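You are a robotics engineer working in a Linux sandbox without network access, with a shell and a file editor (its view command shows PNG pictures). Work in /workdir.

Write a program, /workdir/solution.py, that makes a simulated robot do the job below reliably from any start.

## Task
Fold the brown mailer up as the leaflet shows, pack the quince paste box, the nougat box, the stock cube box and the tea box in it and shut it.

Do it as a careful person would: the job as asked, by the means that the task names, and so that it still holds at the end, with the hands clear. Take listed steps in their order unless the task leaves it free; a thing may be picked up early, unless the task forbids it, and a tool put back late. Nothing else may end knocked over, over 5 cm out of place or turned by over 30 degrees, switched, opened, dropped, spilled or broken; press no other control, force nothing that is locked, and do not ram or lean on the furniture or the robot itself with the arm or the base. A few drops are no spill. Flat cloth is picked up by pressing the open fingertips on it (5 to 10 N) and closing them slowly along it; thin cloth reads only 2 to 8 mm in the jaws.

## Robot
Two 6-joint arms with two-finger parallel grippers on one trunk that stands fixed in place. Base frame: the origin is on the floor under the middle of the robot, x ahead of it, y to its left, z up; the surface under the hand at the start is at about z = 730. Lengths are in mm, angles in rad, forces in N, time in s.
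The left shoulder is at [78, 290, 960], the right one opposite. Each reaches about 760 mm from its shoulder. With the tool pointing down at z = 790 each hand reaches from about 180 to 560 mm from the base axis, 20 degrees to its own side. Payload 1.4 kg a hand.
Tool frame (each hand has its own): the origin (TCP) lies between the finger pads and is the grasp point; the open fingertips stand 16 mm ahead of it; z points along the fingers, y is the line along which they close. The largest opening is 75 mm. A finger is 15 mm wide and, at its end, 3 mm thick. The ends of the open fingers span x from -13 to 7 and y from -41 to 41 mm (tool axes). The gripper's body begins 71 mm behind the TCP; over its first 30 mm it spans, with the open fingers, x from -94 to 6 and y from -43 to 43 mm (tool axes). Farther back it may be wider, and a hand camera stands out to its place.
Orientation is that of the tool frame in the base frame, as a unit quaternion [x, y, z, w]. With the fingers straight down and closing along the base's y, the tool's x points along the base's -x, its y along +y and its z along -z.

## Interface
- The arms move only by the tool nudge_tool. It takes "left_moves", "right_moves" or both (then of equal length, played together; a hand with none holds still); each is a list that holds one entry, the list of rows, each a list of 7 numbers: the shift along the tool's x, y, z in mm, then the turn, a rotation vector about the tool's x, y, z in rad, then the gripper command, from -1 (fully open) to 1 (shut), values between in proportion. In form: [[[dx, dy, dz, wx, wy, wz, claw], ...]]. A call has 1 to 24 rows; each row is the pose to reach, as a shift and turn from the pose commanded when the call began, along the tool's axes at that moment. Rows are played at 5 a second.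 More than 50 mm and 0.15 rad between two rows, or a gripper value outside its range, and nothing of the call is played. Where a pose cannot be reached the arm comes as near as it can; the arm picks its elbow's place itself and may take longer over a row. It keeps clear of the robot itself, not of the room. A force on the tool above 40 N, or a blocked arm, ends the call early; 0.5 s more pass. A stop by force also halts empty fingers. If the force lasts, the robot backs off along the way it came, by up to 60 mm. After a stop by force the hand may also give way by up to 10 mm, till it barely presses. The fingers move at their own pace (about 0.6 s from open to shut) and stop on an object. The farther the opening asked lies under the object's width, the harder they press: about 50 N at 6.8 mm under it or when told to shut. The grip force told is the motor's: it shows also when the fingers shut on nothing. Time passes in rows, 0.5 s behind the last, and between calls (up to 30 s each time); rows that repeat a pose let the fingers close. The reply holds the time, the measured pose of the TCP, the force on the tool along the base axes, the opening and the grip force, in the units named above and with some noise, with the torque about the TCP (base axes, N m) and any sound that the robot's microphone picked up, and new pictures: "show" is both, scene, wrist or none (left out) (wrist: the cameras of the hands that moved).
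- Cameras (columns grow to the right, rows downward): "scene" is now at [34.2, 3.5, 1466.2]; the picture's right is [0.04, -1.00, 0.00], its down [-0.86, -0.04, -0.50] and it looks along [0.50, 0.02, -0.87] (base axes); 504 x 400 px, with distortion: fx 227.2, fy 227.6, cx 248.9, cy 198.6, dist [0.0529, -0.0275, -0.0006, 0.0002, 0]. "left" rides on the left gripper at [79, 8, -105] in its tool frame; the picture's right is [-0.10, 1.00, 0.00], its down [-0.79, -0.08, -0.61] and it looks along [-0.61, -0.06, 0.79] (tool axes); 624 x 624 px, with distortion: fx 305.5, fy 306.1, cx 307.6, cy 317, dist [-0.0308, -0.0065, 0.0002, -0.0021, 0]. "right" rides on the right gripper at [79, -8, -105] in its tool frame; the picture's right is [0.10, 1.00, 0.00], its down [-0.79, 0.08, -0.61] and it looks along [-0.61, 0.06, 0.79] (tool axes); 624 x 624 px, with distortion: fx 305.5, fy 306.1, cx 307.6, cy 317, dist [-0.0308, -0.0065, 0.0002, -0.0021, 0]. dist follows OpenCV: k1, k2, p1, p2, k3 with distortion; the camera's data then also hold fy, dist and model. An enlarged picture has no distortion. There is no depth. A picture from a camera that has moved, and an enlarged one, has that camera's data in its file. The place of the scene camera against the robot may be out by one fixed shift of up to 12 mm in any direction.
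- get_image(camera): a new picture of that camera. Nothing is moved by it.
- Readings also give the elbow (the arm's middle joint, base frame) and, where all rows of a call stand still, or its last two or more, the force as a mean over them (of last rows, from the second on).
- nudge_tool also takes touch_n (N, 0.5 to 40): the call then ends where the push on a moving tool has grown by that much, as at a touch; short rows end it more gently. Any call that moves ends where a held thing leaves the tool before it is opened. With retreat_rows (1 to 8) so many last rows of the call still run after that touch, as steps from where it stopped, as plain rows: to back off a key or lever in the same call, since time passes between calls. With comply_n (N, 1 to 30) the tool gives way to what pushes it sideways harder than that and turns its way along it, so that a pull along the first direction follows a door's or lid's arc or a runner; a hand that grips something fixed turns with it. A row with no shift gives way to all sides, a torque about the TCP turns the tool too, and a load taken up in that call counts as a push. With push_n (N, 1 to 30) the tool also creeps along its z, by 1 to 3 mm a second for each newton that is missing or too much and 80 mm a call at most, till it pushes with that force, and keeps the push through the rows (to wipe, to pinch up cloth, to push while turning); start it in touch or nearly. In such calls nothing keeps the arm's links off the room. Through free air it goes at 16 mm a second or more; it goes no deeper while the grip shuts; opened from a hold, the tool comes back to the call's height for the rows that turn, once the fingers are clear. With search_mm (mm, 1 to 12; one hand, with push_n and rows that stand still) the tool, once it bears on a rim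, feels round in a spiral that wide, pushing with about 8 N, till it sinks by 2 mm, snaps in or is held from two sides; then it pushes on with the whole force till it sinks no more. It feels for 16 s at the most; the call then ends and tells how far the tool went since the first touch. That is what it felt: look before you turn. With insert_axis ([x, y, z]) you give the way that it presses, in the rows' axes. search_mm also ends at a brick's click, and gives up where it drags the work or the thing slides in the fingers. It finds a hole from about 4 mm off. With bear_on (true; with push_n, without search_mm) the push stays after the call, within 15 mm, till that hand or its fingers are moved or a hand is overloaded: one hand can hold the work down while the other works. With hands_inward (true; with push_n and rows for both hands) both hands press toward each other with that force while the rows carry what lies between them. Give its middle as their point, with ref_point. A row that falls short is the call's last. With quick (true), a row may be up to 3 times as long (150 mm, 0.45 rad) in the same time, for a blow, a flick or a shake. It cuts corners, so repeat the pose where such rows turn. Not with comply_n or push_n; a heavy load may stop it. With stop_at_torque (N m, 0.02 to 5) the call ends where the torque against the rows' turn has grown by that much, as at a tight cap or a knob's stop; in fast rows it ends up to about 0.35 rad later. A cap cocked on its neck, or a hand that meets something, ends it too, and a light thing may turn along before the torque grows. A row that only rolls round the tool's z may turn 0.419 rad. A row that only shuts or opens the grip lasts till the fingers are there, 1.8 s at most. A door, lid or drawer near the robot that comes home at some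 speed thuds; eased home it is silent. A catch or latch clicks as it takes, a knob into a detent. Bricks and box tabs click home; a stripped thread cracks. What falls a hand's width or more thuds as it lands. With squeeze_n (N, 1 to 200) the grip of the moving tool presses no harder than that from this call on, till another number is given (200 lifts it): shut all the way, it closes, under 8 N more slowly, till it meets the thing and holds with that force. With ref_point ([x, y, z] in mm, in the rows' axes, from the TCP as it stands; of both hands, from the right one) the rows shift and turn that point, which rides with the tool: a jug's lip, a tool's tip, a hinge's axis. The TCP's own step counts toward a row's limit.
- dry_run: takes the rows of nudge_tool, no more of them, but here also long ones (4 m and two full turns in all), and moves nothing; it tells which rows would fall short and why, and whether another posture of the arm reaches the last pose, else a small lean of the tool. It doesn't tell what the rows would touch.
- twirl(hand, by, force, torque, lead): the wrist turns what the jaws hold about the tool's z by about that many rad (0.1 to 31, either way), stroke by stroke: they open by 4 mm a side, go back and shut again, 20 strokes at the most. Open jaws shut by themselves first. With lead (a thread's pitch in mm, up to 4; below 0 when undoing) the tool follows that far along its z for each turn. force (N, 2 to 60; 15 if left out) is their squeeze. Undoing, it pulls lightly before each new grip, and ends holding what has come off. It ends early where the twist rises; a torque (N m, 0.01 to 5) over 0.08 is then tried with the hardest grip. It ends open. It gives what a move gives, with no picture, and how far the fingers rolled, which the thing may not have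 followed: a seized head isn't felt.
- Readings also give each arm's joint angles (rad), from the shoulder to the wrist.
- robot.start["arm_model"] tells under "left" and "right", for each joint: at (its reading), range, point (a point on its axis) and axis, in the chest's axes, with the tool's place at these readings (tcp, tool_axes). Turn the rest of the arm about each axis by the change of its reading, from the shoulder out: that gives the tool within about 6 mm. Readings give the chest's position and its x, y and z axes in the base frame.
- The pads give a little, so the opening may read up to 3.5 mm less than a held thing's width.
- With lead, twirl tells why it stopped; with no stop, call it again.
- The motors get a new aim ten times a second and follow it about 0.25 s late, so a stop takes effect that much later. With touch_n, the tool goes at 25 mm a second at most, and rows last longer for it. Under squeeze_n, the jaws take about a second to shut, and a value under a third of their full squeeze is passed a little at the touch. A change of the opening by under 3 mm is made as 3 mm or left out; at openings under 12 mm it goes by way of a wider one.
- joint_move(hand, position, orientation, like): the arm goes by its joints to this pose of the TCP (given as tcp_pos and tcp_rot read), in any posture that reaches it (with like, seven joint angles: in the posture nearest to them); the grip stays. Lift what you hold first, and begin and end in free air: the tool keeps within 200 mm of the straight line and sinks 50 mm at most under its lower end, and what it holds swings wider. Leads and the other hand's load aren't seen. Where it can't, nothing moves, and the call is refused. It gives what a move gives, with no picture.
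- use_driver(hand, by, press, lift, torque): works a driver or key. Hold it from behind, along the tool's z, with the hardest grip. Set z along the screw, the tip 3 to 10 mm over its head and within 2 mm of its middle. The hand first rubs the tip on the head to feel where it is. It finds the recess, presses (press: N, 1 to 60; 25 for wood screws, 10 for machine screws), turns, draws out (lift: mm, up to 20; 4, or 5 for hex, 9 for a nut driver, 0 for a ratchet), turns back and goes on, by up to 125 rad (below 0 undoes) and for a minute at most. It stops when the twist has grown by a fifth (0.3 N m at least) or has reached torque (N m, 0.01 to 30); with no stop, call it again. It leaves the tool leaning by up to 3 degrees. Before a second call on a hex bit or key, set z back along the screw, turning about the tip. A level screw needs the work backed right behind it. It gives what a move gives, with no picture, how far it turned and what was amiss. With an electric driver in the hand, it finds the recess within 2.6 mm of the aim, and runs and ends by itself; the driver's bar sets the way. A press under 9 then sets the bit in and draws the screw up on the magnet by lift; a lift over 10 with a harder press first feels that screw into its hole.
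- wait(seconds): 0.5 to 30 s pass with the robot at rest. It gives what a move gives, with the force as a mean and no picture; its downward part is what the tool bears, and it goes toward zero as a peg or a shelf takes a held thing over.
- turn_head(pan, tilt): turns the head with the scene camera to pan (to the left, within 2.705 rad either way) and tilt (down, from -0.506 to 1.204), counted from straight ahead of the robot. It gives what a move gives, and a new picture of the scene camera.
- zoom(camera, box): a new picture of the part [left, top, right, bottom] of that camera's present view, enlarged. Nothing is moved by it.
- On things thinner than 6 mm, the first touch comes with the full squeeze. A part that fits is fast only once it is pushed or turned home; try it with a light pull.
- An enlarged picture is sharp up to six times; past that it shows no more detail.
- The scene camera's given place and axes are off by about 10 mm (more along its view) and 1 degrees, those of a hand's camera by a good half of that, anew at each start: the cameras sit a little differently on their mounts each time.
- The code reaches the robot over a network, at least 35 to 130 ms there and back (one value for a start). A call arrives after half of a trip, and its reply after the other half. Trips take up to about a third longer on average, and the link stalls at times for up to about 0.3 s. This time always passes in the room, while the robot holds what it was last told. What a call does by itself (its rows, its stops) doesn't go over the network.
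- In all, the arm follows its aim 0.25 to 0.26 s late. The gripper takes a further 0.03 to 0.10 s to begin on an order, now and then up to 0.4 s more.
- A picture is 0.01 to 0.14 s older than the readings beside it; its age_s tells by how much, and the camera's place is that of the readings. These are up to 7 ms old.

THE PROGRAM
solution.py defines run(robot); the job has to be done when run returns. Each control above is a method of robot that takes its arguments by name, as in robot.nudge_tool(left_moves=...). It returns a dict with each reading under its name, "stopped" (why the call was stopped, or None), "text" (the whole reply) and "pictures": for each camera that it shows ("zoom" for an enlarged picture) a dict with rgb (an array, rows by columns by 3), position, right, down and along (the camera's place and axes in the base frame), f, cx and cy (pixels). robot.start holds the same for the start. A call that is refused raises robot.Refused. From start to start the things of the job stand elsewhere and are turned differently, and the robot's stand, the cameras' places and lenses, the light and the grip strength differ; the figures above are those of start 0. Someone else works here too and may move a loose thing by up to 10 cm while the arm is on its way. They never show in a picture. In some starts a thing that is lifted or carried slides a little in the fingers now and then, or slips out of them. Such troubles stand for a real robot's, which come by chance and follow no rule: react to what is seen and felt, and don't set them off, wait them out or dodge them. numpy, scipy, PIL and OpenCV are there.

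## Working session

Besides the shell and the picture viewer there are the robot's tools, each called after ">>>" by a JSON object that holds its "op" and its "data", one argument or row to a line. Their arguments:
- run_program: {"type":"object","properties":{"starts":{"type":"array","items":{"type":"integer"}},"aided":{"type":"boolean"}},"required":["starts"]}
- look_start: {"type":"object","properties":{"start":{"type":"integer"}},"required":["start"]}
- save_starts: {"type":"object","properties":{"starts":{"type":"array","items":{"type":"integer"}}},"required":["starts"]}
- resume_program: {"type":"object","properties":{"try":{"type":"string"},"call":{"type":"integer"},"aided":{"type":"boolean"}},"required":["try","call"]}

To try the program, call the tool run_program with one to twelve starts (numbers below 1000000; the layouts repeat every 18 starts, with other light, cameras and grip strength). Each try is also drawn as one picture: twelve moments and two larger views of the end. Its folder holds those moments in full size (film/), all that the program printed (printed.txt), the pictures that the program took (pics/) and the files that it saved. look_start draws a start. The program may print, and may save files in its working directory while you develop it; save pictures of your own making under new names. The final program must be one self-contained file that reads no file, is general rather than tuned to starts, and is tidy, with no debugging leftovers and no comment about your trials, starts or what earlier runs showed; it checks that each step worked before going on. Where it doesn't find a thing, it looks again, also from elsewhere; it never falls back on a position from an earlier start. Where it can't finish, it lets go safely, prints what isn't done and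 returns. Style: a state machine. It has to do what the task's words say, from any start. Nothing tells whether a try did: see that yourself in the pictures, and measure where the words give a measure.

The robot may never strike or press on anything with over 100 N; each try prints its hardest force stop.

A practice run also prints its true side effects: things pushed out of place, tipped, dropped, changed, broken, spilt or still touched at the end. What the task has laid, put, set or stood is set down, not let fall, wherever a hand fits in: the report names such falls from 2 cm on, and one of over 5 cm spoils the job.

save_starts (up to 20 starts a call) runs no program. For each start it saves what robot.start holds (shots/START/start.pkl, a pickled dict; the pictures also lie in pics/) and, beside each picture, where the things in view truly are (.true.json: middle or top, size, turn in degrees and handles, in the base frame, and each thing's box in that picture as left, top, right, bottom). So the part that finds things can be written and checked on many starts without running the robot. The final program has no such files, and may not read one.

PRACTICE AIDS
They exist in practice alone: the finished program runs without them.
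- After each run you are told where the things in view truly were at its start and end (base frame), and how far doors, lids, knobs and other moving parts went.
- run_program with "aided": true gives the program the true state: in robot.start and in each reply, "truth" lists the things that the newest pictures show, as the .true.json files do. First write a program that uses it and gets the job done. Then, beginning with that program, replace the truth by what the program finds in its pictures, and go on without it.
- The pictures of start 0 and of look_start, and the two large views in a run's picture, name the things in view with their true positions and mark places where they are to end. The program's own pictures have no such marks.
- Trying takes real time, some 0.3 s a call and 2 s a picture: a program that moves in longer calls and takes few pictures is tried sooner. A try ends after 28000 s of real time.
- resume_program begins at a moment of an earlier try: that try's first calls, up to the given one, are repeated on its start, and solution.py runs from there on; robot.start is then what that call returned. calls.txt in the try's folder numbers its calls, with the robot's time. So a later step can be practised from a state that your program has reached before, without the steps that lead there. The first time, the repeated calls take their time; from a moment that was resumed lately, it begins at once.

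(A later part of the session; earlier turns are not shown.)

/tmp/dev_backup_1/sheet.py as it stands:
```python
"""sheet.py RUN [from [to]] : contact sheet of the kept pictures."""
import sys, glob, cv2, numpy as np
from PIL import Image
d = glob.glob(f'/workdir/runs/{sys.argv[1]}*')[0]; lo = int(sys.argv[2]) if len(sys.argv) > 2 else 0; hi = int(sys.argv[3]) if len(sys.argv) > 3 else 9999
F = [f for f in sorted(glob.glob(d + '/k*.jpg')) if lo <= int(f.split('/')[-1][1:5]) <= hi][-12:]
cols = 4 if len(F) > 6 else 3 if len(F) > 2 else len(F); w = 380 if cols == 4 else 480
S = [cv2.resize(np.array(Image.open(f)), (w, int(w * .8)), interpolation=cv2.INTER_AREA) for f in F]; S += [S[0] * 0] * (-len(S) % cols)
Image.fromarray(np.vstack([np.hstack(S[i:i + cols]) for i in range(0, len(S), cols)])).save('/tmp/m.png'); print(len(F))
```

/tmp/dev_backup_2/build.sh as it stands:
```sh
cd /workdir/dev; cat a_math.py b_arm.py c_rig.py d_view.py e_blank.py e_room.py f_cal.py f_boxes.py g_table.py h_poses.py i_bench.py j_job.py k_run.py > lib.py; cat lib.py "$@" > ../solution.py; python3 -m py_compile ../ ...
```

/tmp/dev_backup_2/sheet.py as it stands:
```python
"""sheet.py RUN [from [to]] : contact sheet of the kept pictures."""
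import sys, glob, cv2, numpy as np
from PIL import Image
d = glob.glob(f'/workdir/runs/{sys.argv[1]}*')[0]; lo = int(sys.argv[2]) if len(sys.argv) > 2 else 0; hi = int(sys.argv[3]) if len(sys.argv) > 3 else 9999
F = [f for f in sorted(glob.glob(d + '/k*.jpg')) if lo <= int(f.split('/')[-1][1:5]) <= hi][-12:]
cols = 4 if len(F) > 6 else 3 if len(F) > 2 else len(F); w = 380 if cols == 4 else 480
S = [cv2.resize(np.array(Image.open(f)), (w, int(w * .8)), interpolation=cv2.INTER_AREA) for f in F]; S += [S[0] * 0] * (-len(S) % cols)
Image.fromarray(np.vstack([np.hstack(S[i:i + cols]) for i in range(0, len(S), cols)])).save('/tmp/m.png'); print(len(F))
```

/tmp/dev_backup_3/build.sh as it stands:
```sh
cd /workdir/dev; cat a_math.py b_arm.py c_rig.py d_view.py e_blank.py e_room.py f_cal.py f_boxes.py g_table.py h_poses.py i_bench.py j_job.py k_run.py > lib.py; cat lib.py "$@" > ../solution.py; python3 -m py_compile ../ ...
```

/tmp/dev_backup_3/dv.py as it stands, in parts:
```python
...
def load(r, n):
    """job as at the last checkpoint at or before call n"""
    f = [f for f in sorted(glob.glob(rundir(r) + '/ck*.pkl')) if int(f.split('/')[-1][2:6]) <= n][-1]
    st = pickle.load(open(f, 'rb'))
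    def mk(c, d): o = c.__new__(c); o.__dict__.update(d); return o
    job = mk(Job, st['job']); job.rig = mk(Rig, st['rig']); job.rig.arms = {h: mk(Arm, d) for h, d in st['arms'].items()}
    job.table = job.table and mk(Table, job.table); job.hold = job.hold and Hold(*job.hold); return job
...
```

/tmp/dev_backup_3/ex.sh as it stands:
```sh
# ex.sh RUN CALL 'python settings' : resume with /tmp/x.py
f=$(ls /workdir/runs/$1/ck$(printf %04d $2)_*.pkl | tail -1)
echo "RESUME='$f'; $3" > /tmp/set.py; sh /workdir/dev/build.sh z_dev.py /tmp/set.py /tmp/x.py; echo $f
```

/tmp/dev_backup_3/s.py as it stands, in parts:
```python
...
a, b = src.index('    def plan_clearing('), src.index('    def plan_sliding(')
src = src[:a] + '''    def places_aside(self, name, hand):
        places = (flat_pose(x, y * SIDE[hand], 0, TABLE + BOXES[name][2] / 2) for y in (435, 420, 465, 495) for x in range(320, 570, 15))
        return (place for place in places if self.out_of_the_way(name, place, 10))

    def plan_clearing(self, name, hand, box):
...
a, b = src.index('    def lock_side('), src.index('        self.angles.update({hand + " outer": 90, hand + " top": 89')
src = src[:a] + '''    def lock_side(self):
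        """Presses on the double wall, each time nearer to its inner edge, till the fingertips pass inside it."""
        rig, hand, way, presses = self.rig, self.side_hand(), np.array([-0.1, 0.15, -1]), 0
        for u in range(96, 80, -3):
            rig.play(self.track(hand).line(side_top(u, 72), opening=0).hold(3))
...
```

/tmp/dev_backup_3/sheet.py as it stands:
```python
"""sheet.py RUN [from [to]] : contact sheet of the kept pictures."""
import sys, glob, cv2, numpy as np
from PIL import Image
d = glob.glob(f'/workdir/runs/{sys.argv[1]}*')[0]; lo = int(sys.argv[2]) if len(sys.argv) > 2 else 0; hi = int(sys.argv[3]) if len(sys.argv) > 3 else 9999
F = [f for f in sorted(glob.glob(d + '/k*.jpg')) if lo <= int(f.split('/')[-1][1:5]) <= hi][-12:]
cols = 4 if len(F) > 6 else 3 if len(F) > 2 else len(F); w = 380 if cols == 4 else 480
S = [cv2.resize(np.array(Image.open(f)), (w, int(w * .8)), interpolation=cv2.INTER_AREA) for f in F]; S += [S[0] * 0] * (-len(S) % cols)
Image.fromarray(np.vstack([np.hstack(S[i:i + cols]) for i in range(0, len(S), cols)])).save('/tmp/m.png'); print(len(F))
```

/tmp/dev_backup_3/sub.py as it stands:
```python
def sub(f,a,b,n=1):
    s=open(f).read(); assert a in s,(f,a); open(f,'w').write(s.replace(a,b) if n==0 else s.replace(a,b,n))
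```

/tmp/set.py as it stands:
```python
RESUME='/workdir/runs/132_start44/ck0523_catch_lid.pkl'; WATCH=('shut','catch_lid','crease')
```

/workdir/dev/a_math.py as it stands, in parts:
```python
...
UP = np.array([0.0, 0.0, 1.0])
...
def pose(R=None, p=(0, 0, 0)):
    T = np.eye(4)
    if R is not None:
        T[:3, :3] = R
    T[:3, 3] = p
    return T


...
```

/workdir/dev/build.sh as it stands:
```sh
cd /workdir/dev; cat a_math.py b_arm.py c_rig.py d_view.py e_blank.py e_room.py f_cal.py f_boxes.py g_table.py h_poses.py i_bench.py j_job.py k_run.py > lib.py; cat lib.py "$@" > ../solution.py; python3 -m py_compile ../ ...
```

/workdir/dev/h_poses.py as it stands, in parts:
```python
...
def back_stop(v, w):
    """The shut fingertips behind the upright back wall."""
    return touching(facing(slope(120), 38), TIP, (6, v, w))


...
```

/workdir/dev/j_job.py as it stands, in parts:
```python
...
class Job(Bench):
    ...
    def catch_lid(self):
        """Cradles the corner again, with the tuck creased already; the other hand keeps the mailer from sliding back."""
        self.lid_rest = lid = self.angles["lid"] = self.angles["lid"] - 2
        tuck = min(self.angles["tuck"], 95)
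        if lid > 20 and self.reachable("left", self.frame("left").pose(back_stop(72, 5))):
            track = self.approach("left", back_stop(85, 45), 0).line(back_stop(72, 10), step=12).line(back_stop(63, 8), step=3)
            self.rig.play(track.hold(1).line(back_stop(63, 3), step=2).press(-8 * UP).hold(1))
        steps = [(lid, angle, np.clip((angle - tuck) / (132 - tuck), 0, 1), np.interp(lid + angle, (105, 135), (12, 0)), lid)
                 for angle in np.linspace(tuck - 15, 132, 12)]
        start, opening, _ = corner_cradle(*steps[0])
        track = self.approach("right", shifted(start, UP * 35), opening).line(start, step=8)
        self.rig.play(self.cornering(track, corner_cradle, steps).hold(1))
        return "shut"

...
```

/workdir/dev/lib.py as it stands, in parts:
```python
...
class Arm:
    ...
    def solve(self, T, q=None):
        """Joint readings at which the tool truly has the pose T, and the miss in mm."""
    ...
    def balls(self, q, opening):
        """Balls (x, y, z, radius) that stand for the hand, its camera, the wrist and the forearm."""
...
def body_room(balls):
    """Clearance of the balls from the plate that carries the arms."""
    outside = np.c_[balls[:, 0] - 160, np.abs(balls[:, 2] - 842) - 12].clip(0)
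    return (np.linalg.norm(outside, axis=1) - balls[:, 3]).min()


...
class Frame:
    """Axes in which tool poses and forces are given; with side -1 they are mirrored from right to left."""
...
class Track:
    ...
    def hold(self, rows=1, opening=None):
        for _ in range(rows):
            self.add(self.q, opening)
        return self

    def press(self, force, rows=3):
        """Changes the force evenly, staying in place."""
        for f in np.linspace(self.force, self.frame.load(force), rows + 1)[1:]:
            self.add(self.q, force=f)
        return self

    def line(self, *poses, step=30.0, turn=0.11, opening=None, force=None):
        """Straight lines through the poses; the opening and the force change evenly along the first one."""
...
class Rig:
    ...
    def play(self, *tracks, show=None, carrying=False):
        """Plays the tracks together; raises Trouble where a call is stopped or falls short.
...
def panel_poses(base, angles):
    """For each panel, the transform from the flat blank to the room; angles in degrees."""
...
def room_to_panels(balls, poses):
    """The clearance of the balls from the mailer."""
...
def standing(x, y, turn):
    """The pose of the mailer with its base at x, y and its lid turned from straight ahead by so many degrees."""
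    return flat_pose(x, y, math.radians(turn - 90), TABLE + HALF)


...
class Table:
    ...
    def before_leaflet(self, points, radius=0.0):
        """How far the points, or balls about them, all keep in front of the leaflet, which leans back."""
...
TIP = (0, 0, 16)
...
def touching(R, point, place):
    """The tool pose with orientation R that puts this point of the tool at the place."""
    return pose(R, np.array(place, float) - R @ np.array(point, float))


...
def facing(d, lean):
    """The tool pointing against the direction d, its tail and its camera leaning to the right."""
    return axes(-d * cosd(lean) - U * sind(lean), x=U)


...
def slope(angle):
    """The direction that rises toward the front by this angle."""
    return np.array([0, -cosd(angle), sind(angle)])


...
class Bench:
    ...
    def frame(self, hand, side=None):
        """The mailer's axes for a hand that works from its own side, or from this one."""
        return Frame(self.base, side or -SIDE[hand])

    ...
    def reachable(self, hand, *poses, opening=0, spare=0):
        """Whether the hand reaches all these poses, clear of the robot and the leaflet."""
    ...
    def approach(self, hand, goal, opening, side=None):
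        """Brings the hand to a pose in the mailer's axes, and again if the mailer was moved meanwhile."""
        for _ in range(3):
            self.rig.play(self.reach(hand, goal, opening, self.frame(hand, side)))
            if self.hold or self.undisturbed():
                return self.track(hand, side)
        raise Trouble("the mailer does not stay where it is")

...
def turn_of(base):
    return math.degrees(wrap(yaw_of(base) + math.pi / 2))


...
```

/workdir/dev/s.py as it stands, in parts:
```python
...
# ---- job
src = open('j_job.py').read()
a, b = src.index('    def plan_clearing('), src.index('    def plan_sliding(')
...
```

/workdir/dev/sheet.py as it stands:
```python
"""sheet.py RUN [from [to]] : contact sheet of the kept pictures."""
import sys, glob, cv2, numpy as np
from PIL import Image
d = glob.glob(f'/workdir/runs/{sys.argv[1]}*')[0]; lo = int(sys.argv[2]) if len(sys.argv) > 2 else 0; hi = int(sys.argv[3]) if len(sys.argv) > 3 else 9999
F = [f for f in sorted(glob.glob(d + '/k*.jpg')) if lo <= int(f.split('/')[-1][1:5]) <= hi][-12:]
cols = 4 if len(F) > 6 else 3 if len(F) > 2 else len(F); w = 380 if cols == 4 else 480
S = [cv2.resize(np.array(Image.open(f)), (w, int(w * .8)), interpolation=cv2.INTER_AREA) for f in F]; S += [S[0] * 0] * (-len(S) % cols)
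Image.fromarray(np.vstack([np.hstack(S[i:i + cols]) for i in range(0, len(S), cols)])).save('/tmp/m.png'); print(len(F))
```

```bash
cd /workdir/dev; cat > t.py <<'EOF'
from dv import *
job = load('133_start44', 523)
print(job.base[:3,3], turn_of(job.base))
arm = job.rig.arms['left']
for x in (425, 445):
  base = standing(x, 0, 0)
  for sl in (95, 105, 120):
    for lean in (30, 38, 50, 60):
        T = Frame(base, -1).pose(touching(facing(slope(sl), lean), TIP, (6, 72, 5)))
        q, miss = arm.solve(T); b = arm.balls(q, 0)
        print(x, sl, lean, 'miss %.1f q2 %.2f body %.0f leaf %.0f' % (miss, q[2], body_room(b), job.table.before_leaflet(b, b[:,3])), 'panels', round(room_to_panels(b[12:], panel_poses(base, {**job.angles, 'lid': 50}))), q)
EOF
python3 t.py
```

```text
[441.97  -8.56 731.4 ] -1.1710229563887713
425 95 30 miss 0.0 q2 1.02 body 224 leaf 117 panels 8 [ 0.5   1.13  1.02  0.77  1.07 -1.02]
425 95 38 miss 0.0 q2 1.18 body 229 leaf 121 panels 3 [ 0.46  1.07  1.18  0.6   0.95 -1.02]
425 95 50 miss 0.0 q2 1.36 body 229 leaf 127 panels -6 [ 0.4   1.03  1.36  0.35  0.75 -1.  ]
425 95 60 miss 0.0 q2 1.49 body 224 leaf 133 panels -16 [ 0.35  1.03  1.49  0.11  0.6  -0.93]
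425 105 30 miss 0.0 q2 0.38 body 207 leaf 80 panels 21 [ 0.47  1.45  0.38  1.25  0.99 -1.04]
425 105 38 miss 0.0 q2 0.78 body 222 leaf 85 panels 15 [ 0.43  1.27  0.78  0.96  0.87 -1.04]
425 105 50 miss 0.0 q2 1.08 body 227 leaf 94 panels 4 [ 0.37  1.17  1.08  0.65  0.68 -1.  ]
425 105 60 miss 0.0 q2 1.27 body 225 leaf 105 panels -6 [ 0.33  1.13  1.27  0.37  0.53 -0.92]
425 120 30 miss 41.7 q2 0.05 body 193 leaf 74 panels 8 [ 0.43  1.65  0.05  1.49  0.87 -1.09]
425 120 38 miss 31.2 q2 0.05 body 195 leaf 67 panels 9 [ 0.4   1.67  0.05  1.49  0.76 -1.08]
425 120 50 miss 8.1 q2 0.39 body 211 leaf 56 panels 13 [ 0.35  1.53  0.39  1.25  0.58 -1.02]
425 120 60 miss 0.0 q2 0.80 body 219 leaf 65 panels 6 [ 0.31  1.37  0.8   0.86  0.44 -0.92]
445 95 30 miss 0.0 q2 0.81 body 221 leaf 97 panels 9 [ 0.48  1.23  0.81  0.88  1.07 -1.04]
445 95 38 miss 0.0 q2 1.01 body 227 leaf 101 panels 4 [ 0.44  1.16  1.01  0.7   0.94 -1.04]
445 95 50 miss 0.0 q2 1.22 body 229 leaf 107 panels -6 [ 0.38  1.1   1.22  0.44  0.75 -1.02]
445 95 60 miss 0.0 q2 1.35 body 225 leaf 114 panels -15 [ 0.33  1.09  1.35  0.2   0.59 -0.96]
445 105 30 miss 20.7 q2 0.05 body 195 leaf 78 panels 9 [ 0.45  1.62  0.05  1.42  0.99 -1.06]
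445 105 38 miss 0.0 q2 0.33 body 210 leaf 65 panels 16 [ 0.41  1.49  0.33  1.2   0.86 -1.06]
445 105 50 miss 0.0 q2 0.87 body 225 leaf 74 panels 5 [ 0.36  1.27  0.87  0.78  0.68 -1.02]
445 105 60 miss 0.0 q2 1.10 body 225 leaf 86 panels -6 [ 0.32  1.21  1.1   0.49  0.53 -0.94]
445 120 30 miss 55.6 q2 0.05 body 195 leaf 72 panels -3 [ 0.42  1.65  0.05  1.49  0.88 -1.11]
445 120 38 miss 46.7 q2 0.05 body 197 leaf 66 panels -2 [ 0.39  1.67  0.05  1.49  0.76 -1.09]
445 120 50 miss 29.2 q2 0.12 body 202 leaf 55 panels 2 [ 0.34  1.66  0.12  1.39  0.59 -1.04]
445 120 60 miss 0.0 q2 0.30 body 208 leaf 49 panels 6 [ 0.3   1.61  0.3   1.14  0.44 -0.95]
```

```bash
cd /workdir/dev; cat > /tmp/e.py <<'EOF'
from sub import sub
sub('h_poses.py', "return touching(facing(slope(120), 38), TIP, (6, v, w))", "return touching(facing(slope(103), 48), TIP, (6, v, w))")
sub('j_job.py', """        if lid > 20 and self.reachable("left", self.frame("left").pose(back_stop(72, 5))):
            track = self.approach("left", back_stop(85, 45), 0).line(back_stop(72, 10), step=12).line(back_stop(63, 8), step=3)
            self.rig.play(track.hold(1).line(back_stop(63, 3), step=2).press(-8 * UP).hold(1))""",
"""        if lid > 20 and self.reachable("left", self.frame("left").pose(back_stop(76, 5))):
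            track = self.approach("left", back_stop(85, 45), 0).line(back_stop(76, 12), step=12).line(back_stop(66, 10), step=3)
            self.rig.play(track.hold(1).line(back_stop(66, 4), step=2).press(-8 * UP).hold(1))""")
EOF
PYTHONPATH=. python3 /tmp/e.py; cat /tmp/x.py; sh ex.sh 132_start44 523 "WATCH=('shut','catch_lid')"
```

```text
def after_see(job, r): 
    note('   see_lid', r); say(job.rig, 'see')
wrap_method(Job, 'see_lid', after_see)
_work = work
def work(job, state):
    job.failures.clear(); job.failures['shut'] = 3; _work(job, state)
/workdir/runs/132_start44/ck0523_catch_lid.pkl
```

>>> {"op": "resume_program", "data": {
  "try": "132_start44",
  "call": 523,
  "aided": true
}}

```text
start 44: the program ran to its end; ended at 1042 s after 51 calls; force stops 0; side effects: none; picture: runs/134_start44/film.png
truly, at the start (base frame, mm): brown mailer middle [343.0, 15.0, 731.0], turned 160.0 degrees; quince paste box middle [537.0, 213.0, 739.0], turned 7.0 degrees; brown mailer inside top [341.0, 11.0, 733.0], turned 160.0 degrees; nougat box middle [352.0, -368.0, 739.0], turned 57.0 degrees; stock cube box middle [283.0, 264.0, 739.0], turned 3.0 degrees; tea box middle [529.0, -375.0, 739.0], turned -95.0 degrees; brown mailer right outer wall middle [223.0, 58.0, 731.0], turned to -0.0 degrees (shut 90.0, open 0.0); brown mailer left lid wing middle [386.0, -182.0, 731.0], turned to 0.0 degrees (shut 90.0, open 0.0); brown mailer right front ear middle [259.0, 134.0, 731.0], turned to -0.0 degrees (shut 90.0, open 0.0); brown mailer tuck flap middle [257.0, -218.0, 731.0], turned to -0.0 degrees (shut 90.0, open 0.0); brown mailer right wall top middle [194.0, 69.0, 731.0], turned to -0.0 degrees (shut 90.0, open 0.0);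 brown mailer lid middle [285.0, -144.0, 731.0], turned to -0.0 degrees (shut 90.0, open 0.0); brown mailer right inner wall middle [164.0, 80.0, 731.0], turned to -0.0 degrees (shut 90.0, open 0.0); brown mailer front wall middle [372.0, 94.0, 731.0], turned to 0.0 degrees (shut 90.0, open 0.0); brown mailer right back ear middle [201.0, -23.0, 731.0], turned to 0.0 degrees (shut 90.0, open 0.0); brown mailer left back ear middle [426.0, -105.0, 731.0], turned to 0.0 degrees (shut 90.0, open 0.0)
truly, at the end (base frame, mm): brown mailer middle [471.0, -10.0, 731.0], turned -68.0 degrees; quince paste box middle [462.0, 25.0, 742.0], turned 21.0 degrees; nougat box middle [452.0, -16.0, 761.0], turned 113.0 degrees; stock cube box middle [498.0, -3.0, 761.0], turned -69.0 degrees; tea box middle [484.0, -39.0, 742.0], turned -159.0 degrees
truly, parts that move: brown mailer right outer wall turns from 90 (shut) to 0 (open) degrees: -0 at the start, -0 to 89.5 on the way, 89.5 at the end; brown mailer left lid wing turns from 90 (shut) to 0 (open) degrees: 0 at the start, 0 to 88.5 on the way, 87.9 at the end; brown mailer right front ear turns from 90 (shut) to 0 (open) degrees: -0 at the start, -0 to -0 on the way, -0 at the end; brown mailer tuck flap turns from 90 (shut) to 0 (open) degrees: -0 at the start, -0 to 87.7 on the way, 80.2 at the end; brown mailer right wall top turns from 90 (shut) to 0 (open) degrees: -0 at the start, -0 to 91.5 on the way, 91.4 at the end; brown mailer lid turns from 90 (shut) to 0 (open) degrees: -0 at the start, -0 to 75.5 on the way, 52.5 at the end; brown mailer right inner wall turns from 90 (shut) to 0 (open) degrees: -0 at the start, -0 to 87.9 on the way, 87.9 at the end; brown mailer front wall turns from 90 (shut) to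 0 (open) degrees: 0 at the start, 0 to 90.9 on the way, 90.6 at the end
!! 535 shut the lid has slipped from the fingers shut:2055
shut: the lid has slipped from the fingers
!! 561 shut the lid has slipped from the fingers shut:2055
shut: the lid has slipped from the fingers
Not done: the step 'shut' and those after it.
```

```bash
cd /workdir/dev; cut -c1-230 ../runs/134_start44/log.txt | grep -v agree | sed 's/Lbe=[0-9]* Lfe=[0-9]* Linner=[0-9]* Louter=[0-9]* Ltop=[0-9]*//; s/Rbe=[0-9]* Rfe=[0-9]* Rinner=[0-9]* Router=[0-9]* Rtop=[0-9]*//; s/L inner.*L wing/Lw/' | head -40; python3 sheet.py 134 523 536
```

```text
== catch_lid call 523 t=0 cpu=0
[524]   approach l:18 w=0.0/46 lag=[1 1 2] F=[ 0 -3  0]
[525]   watch [445.0, -8.0, 731.0] -90.0 0 back=91 front=91 Linner=88 Louter=90 Ltop=91 Lwing=88 lid=52 Rinner=88 Router=90 Rtop=92 Rwing=90 tuck=65
[528]   locate [439.   -8.8] turn -1.1 d=2.9 share=0.68  | true [445.0, -8.0, 731.0] -90.0 0 back=91 front=91 Linner=88 Louter=90 Ltop=91 Lwing=88 lid=52 Rinner=88 Router=90 Rtop=92 Rwing=90 tuck=65
[529]   catch_lid l:15 w=0.0/45 lag=[-3  4 -1] F=[ 0  0 10]
[530]   watch [444.0, -8.0, 731.0] -90.0 0 back=91 front=91 Linner=88 Louter=90 Ltop=91 Lwing=88 lid=63 Rinner=88 Router=90 Rtop=92 Rwing=90 tuck=65
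[531]   approach l:0 w=0.0/45 lag=[-3  4 -1] F=[ 2  2 10] r:16 w=52.9/0 lag=[ 0  2 -1] F=[ 1 -2  1]
[532]   watch [444.0, -8.0, 731.0] -90.0 0 back=91 front=91 Linner=88 Louter=90 Ltop=91 Lwing=88 lid=63 Rinner=88 Router=90 Rtop=92 Rwing=90 tuck=65
[533]   locate [441.2  -8.9] turn -0.8 d=0.9 share=0.95  | true [444.0, -8.0, 731.0] -90.0 0 back=91 front=91 Linner=88 Louter=90 Ltop=91 Lwing=88 lid=63 Rinner=88 Router=90 Rtop=92 Rwing=90 tuck=65
[534]   catch_lid l:0 w=0.0/45 lag=[-4  6 -2] F=[-1  1  7] r:22 w=33.3/2 lag=[ 12 -13 -13] F=[ 0 -3  1]
[535]   watch [453.0, -12.0, 731.0] -84.0 0 back=91 front=91 Linner=89 Louter=90 Ltop=91 Lwing=88 lid=76 Rinner=88 Router=90 Rtop=92 Rwing=90 tuck=87
== shut call 535 t=981 cpu=1
!! shut Trouble('the lid has slipped from the fingers') shut:2055
[536] FAIL [453.0, -12.0, 731.0] -84.0 0 back=91 front=91 Linner=89 Louter=90 Ltop=91 Lwing=88 lid=76 Rinner=88 Router=90 Rtop=92 Rwing=90 tuck=87
== recover call 536 t=981 cpu=1
[540]   free r:10 w=75.0/0 lag=[ 1 -1 -2] F=[ 0 -1 -1]
[541]   park r:16 w=75.0/0 lag=[1 0 0] F=[ 1  1 -1]
[542]   free l:9 w=0.0/45 lag=[-1 -2 -4] F=[ 0  0 -1]
[543]   park l:16 w=74.8/0 lag=[1 0 0] F=[-1  4  0]
[547]   locate [453.5 -11. ] turn 10.3 d=0.3 share=0.58  | true [457.0, -10.0, 731.0] -79.0 0 Ltop=91 Lwing=88 Router=90 Rtop=92 Rwing=90
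[548]   see_lid r:19 w=75.0/0 lag=[-1  3  3] F=[-1 -2  0]
[549]   park r:17 w=75.0/0 lag=[-2 -1 -1] F=[ 0 -1 -1]
   see_lid (np.float64(55.245303777722526), np.float64(80.57723974334897))
[549] see [457.0, -10.0, 731.0] -79.0 0 back=91 front=91 Linner=89 Ltop=91 Lwing=88 lid=52 Rinner=88 Router=90 Rtop=92 Rwing=90 tuck=80
== catch_lid call 549 t=1008 cpu=5
[550]   approach l:17 w=0.0/46 lag=[0 0 2] F=[-1 -2  2]
[551]   watch [457.0, -10.0, 731.0] -79.0 0 back=91 front=91 Linner=89 Louter=90 Ltop=91 Lwing=88 lid=52 Rinner=88 Router=90 Rtop=92 Rwing=90 tuck=80
[554]   locate [451.  -11.4] turn 10.4 d=2.5 share=0.65  | true [457.0, -10.0, 731.0] -79.0 0 back=91 front=91 Linner=89 Louter=90 Ltop=91 Lwing=88 lid=52 Rinner=88 Router=90 Rtop=92 Rwing=90 tuck=80
[555]   catch_lid l:15 w=0.0/46 lag=[-2  4 -1] F=[1 4 9]
[556]   watch [457.0, -10.0, 731.0] -78.0 0 back=91 front=91 Linner=89 Louter=90 Ltop=91 Lwing=88 lid=62 Rinner=88 Router=90 Rtop=91 Rwing=90 tuck=80
[557]   approach l:0 w=0.0/45 lag=[-3  4 -2] F=[ 2  5 10] r:17 w=57.0/0 lag=[-2  1 -1] F=[ 1 -3  0]
[558]   watch [457.0, -10.0, 731.0] -78.0 0 back=91 front=91 Linner=89 Louter=90 Ltop=91 Lwing=88 lid=63 Rinner=88 Router=90 Rtop=91 Rwing=90 tuck=80
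[559]   locate [453.3 -11. ] turn 10.6 d=0.5 share=0.89  | true [457.0, -10.0, 731.0] -78.0 0 back=91 front=91 Lfe=90 Linner=89 Louter=90 Ltop=91 Lwing=88 lid=63 Rinner=88 Router=90 Rtop=91 Rwing=90 tuck=80
[560]   catch_lid l:0 w=0.0/46 lag=[-4  8 -3] F=[ 1  2 10] r:18 w=33.9/3 lag=[  8 -14 -11] F=[ 0 -3  2]
[561]   watch [464.0, -11.0, 731.0] -74.0 0 back=91 front=91 Lfe=90 Linner=89 Louter=90 Ltop=91 Lwing=88 lid=74 Rinner=88 Router=90 Rtop=91 Rwing=90 tuck=88
== shut call 561 t=1026 cpu=6
!! shut Trouble('the lid has slipped from the fingers') shut:2055
[562] FAIL [464.0, -11.0, 731.0] -74.0 0 back=91 front=91 Lfe=90 Linner=89 Louter=90 Ltop=91 Lwing=88 lid=74 Rinner=88 Router=90 Rtop=91 Rwing=90 tuck=88
[566]   free r:10 w=75.0/0 lag=[ 0  0 -2] F=[ 0  0 -1]
[567]   watch [474.0, -9.0, 731.0] -70.0 0 back=91 front=91 Lfe=90 Linner=89 Louter=90 Ltop=91 Lwing=88 lid=63 Rinner=88 Router=90 Rtop=91 Rwing=90 tuck=80
7
```

View /tmp/m.png

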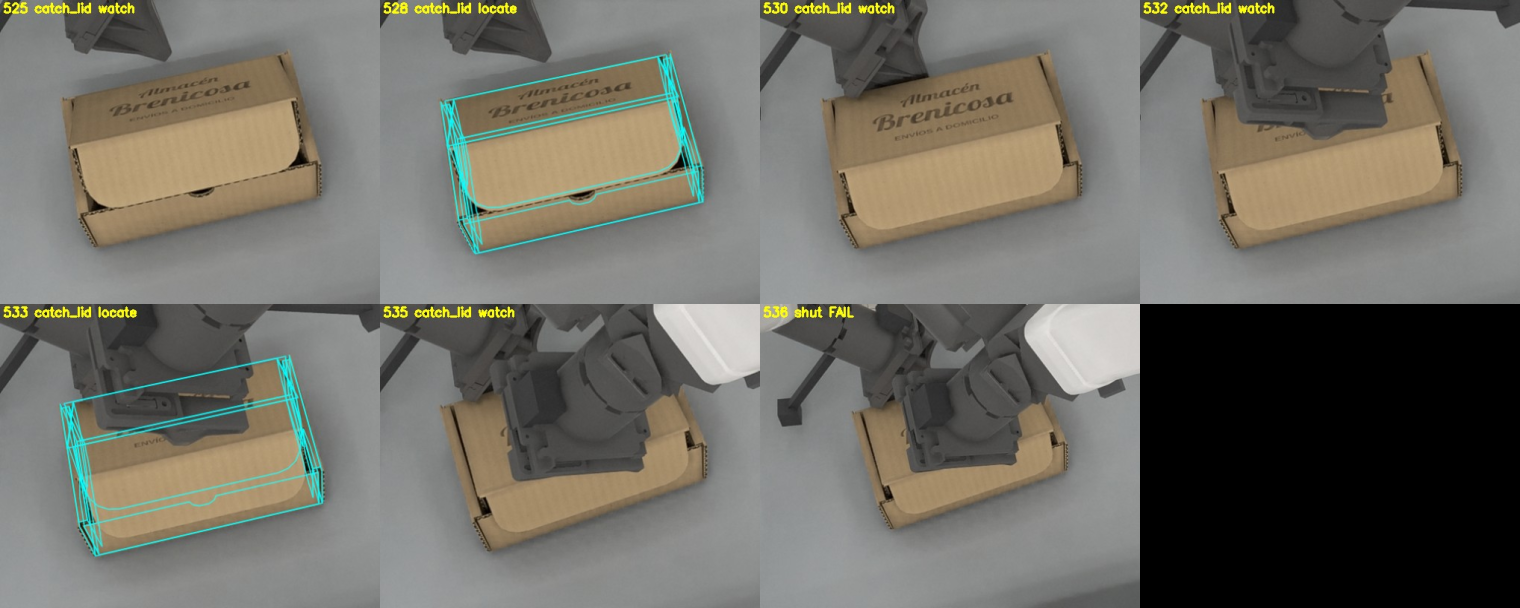

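```bash
cd /workdir/dev; echo "WATCH=()" > /tmp/set.py; sh build.sh z_dev.py /tmp/set.py
```

```text
(no output)
```

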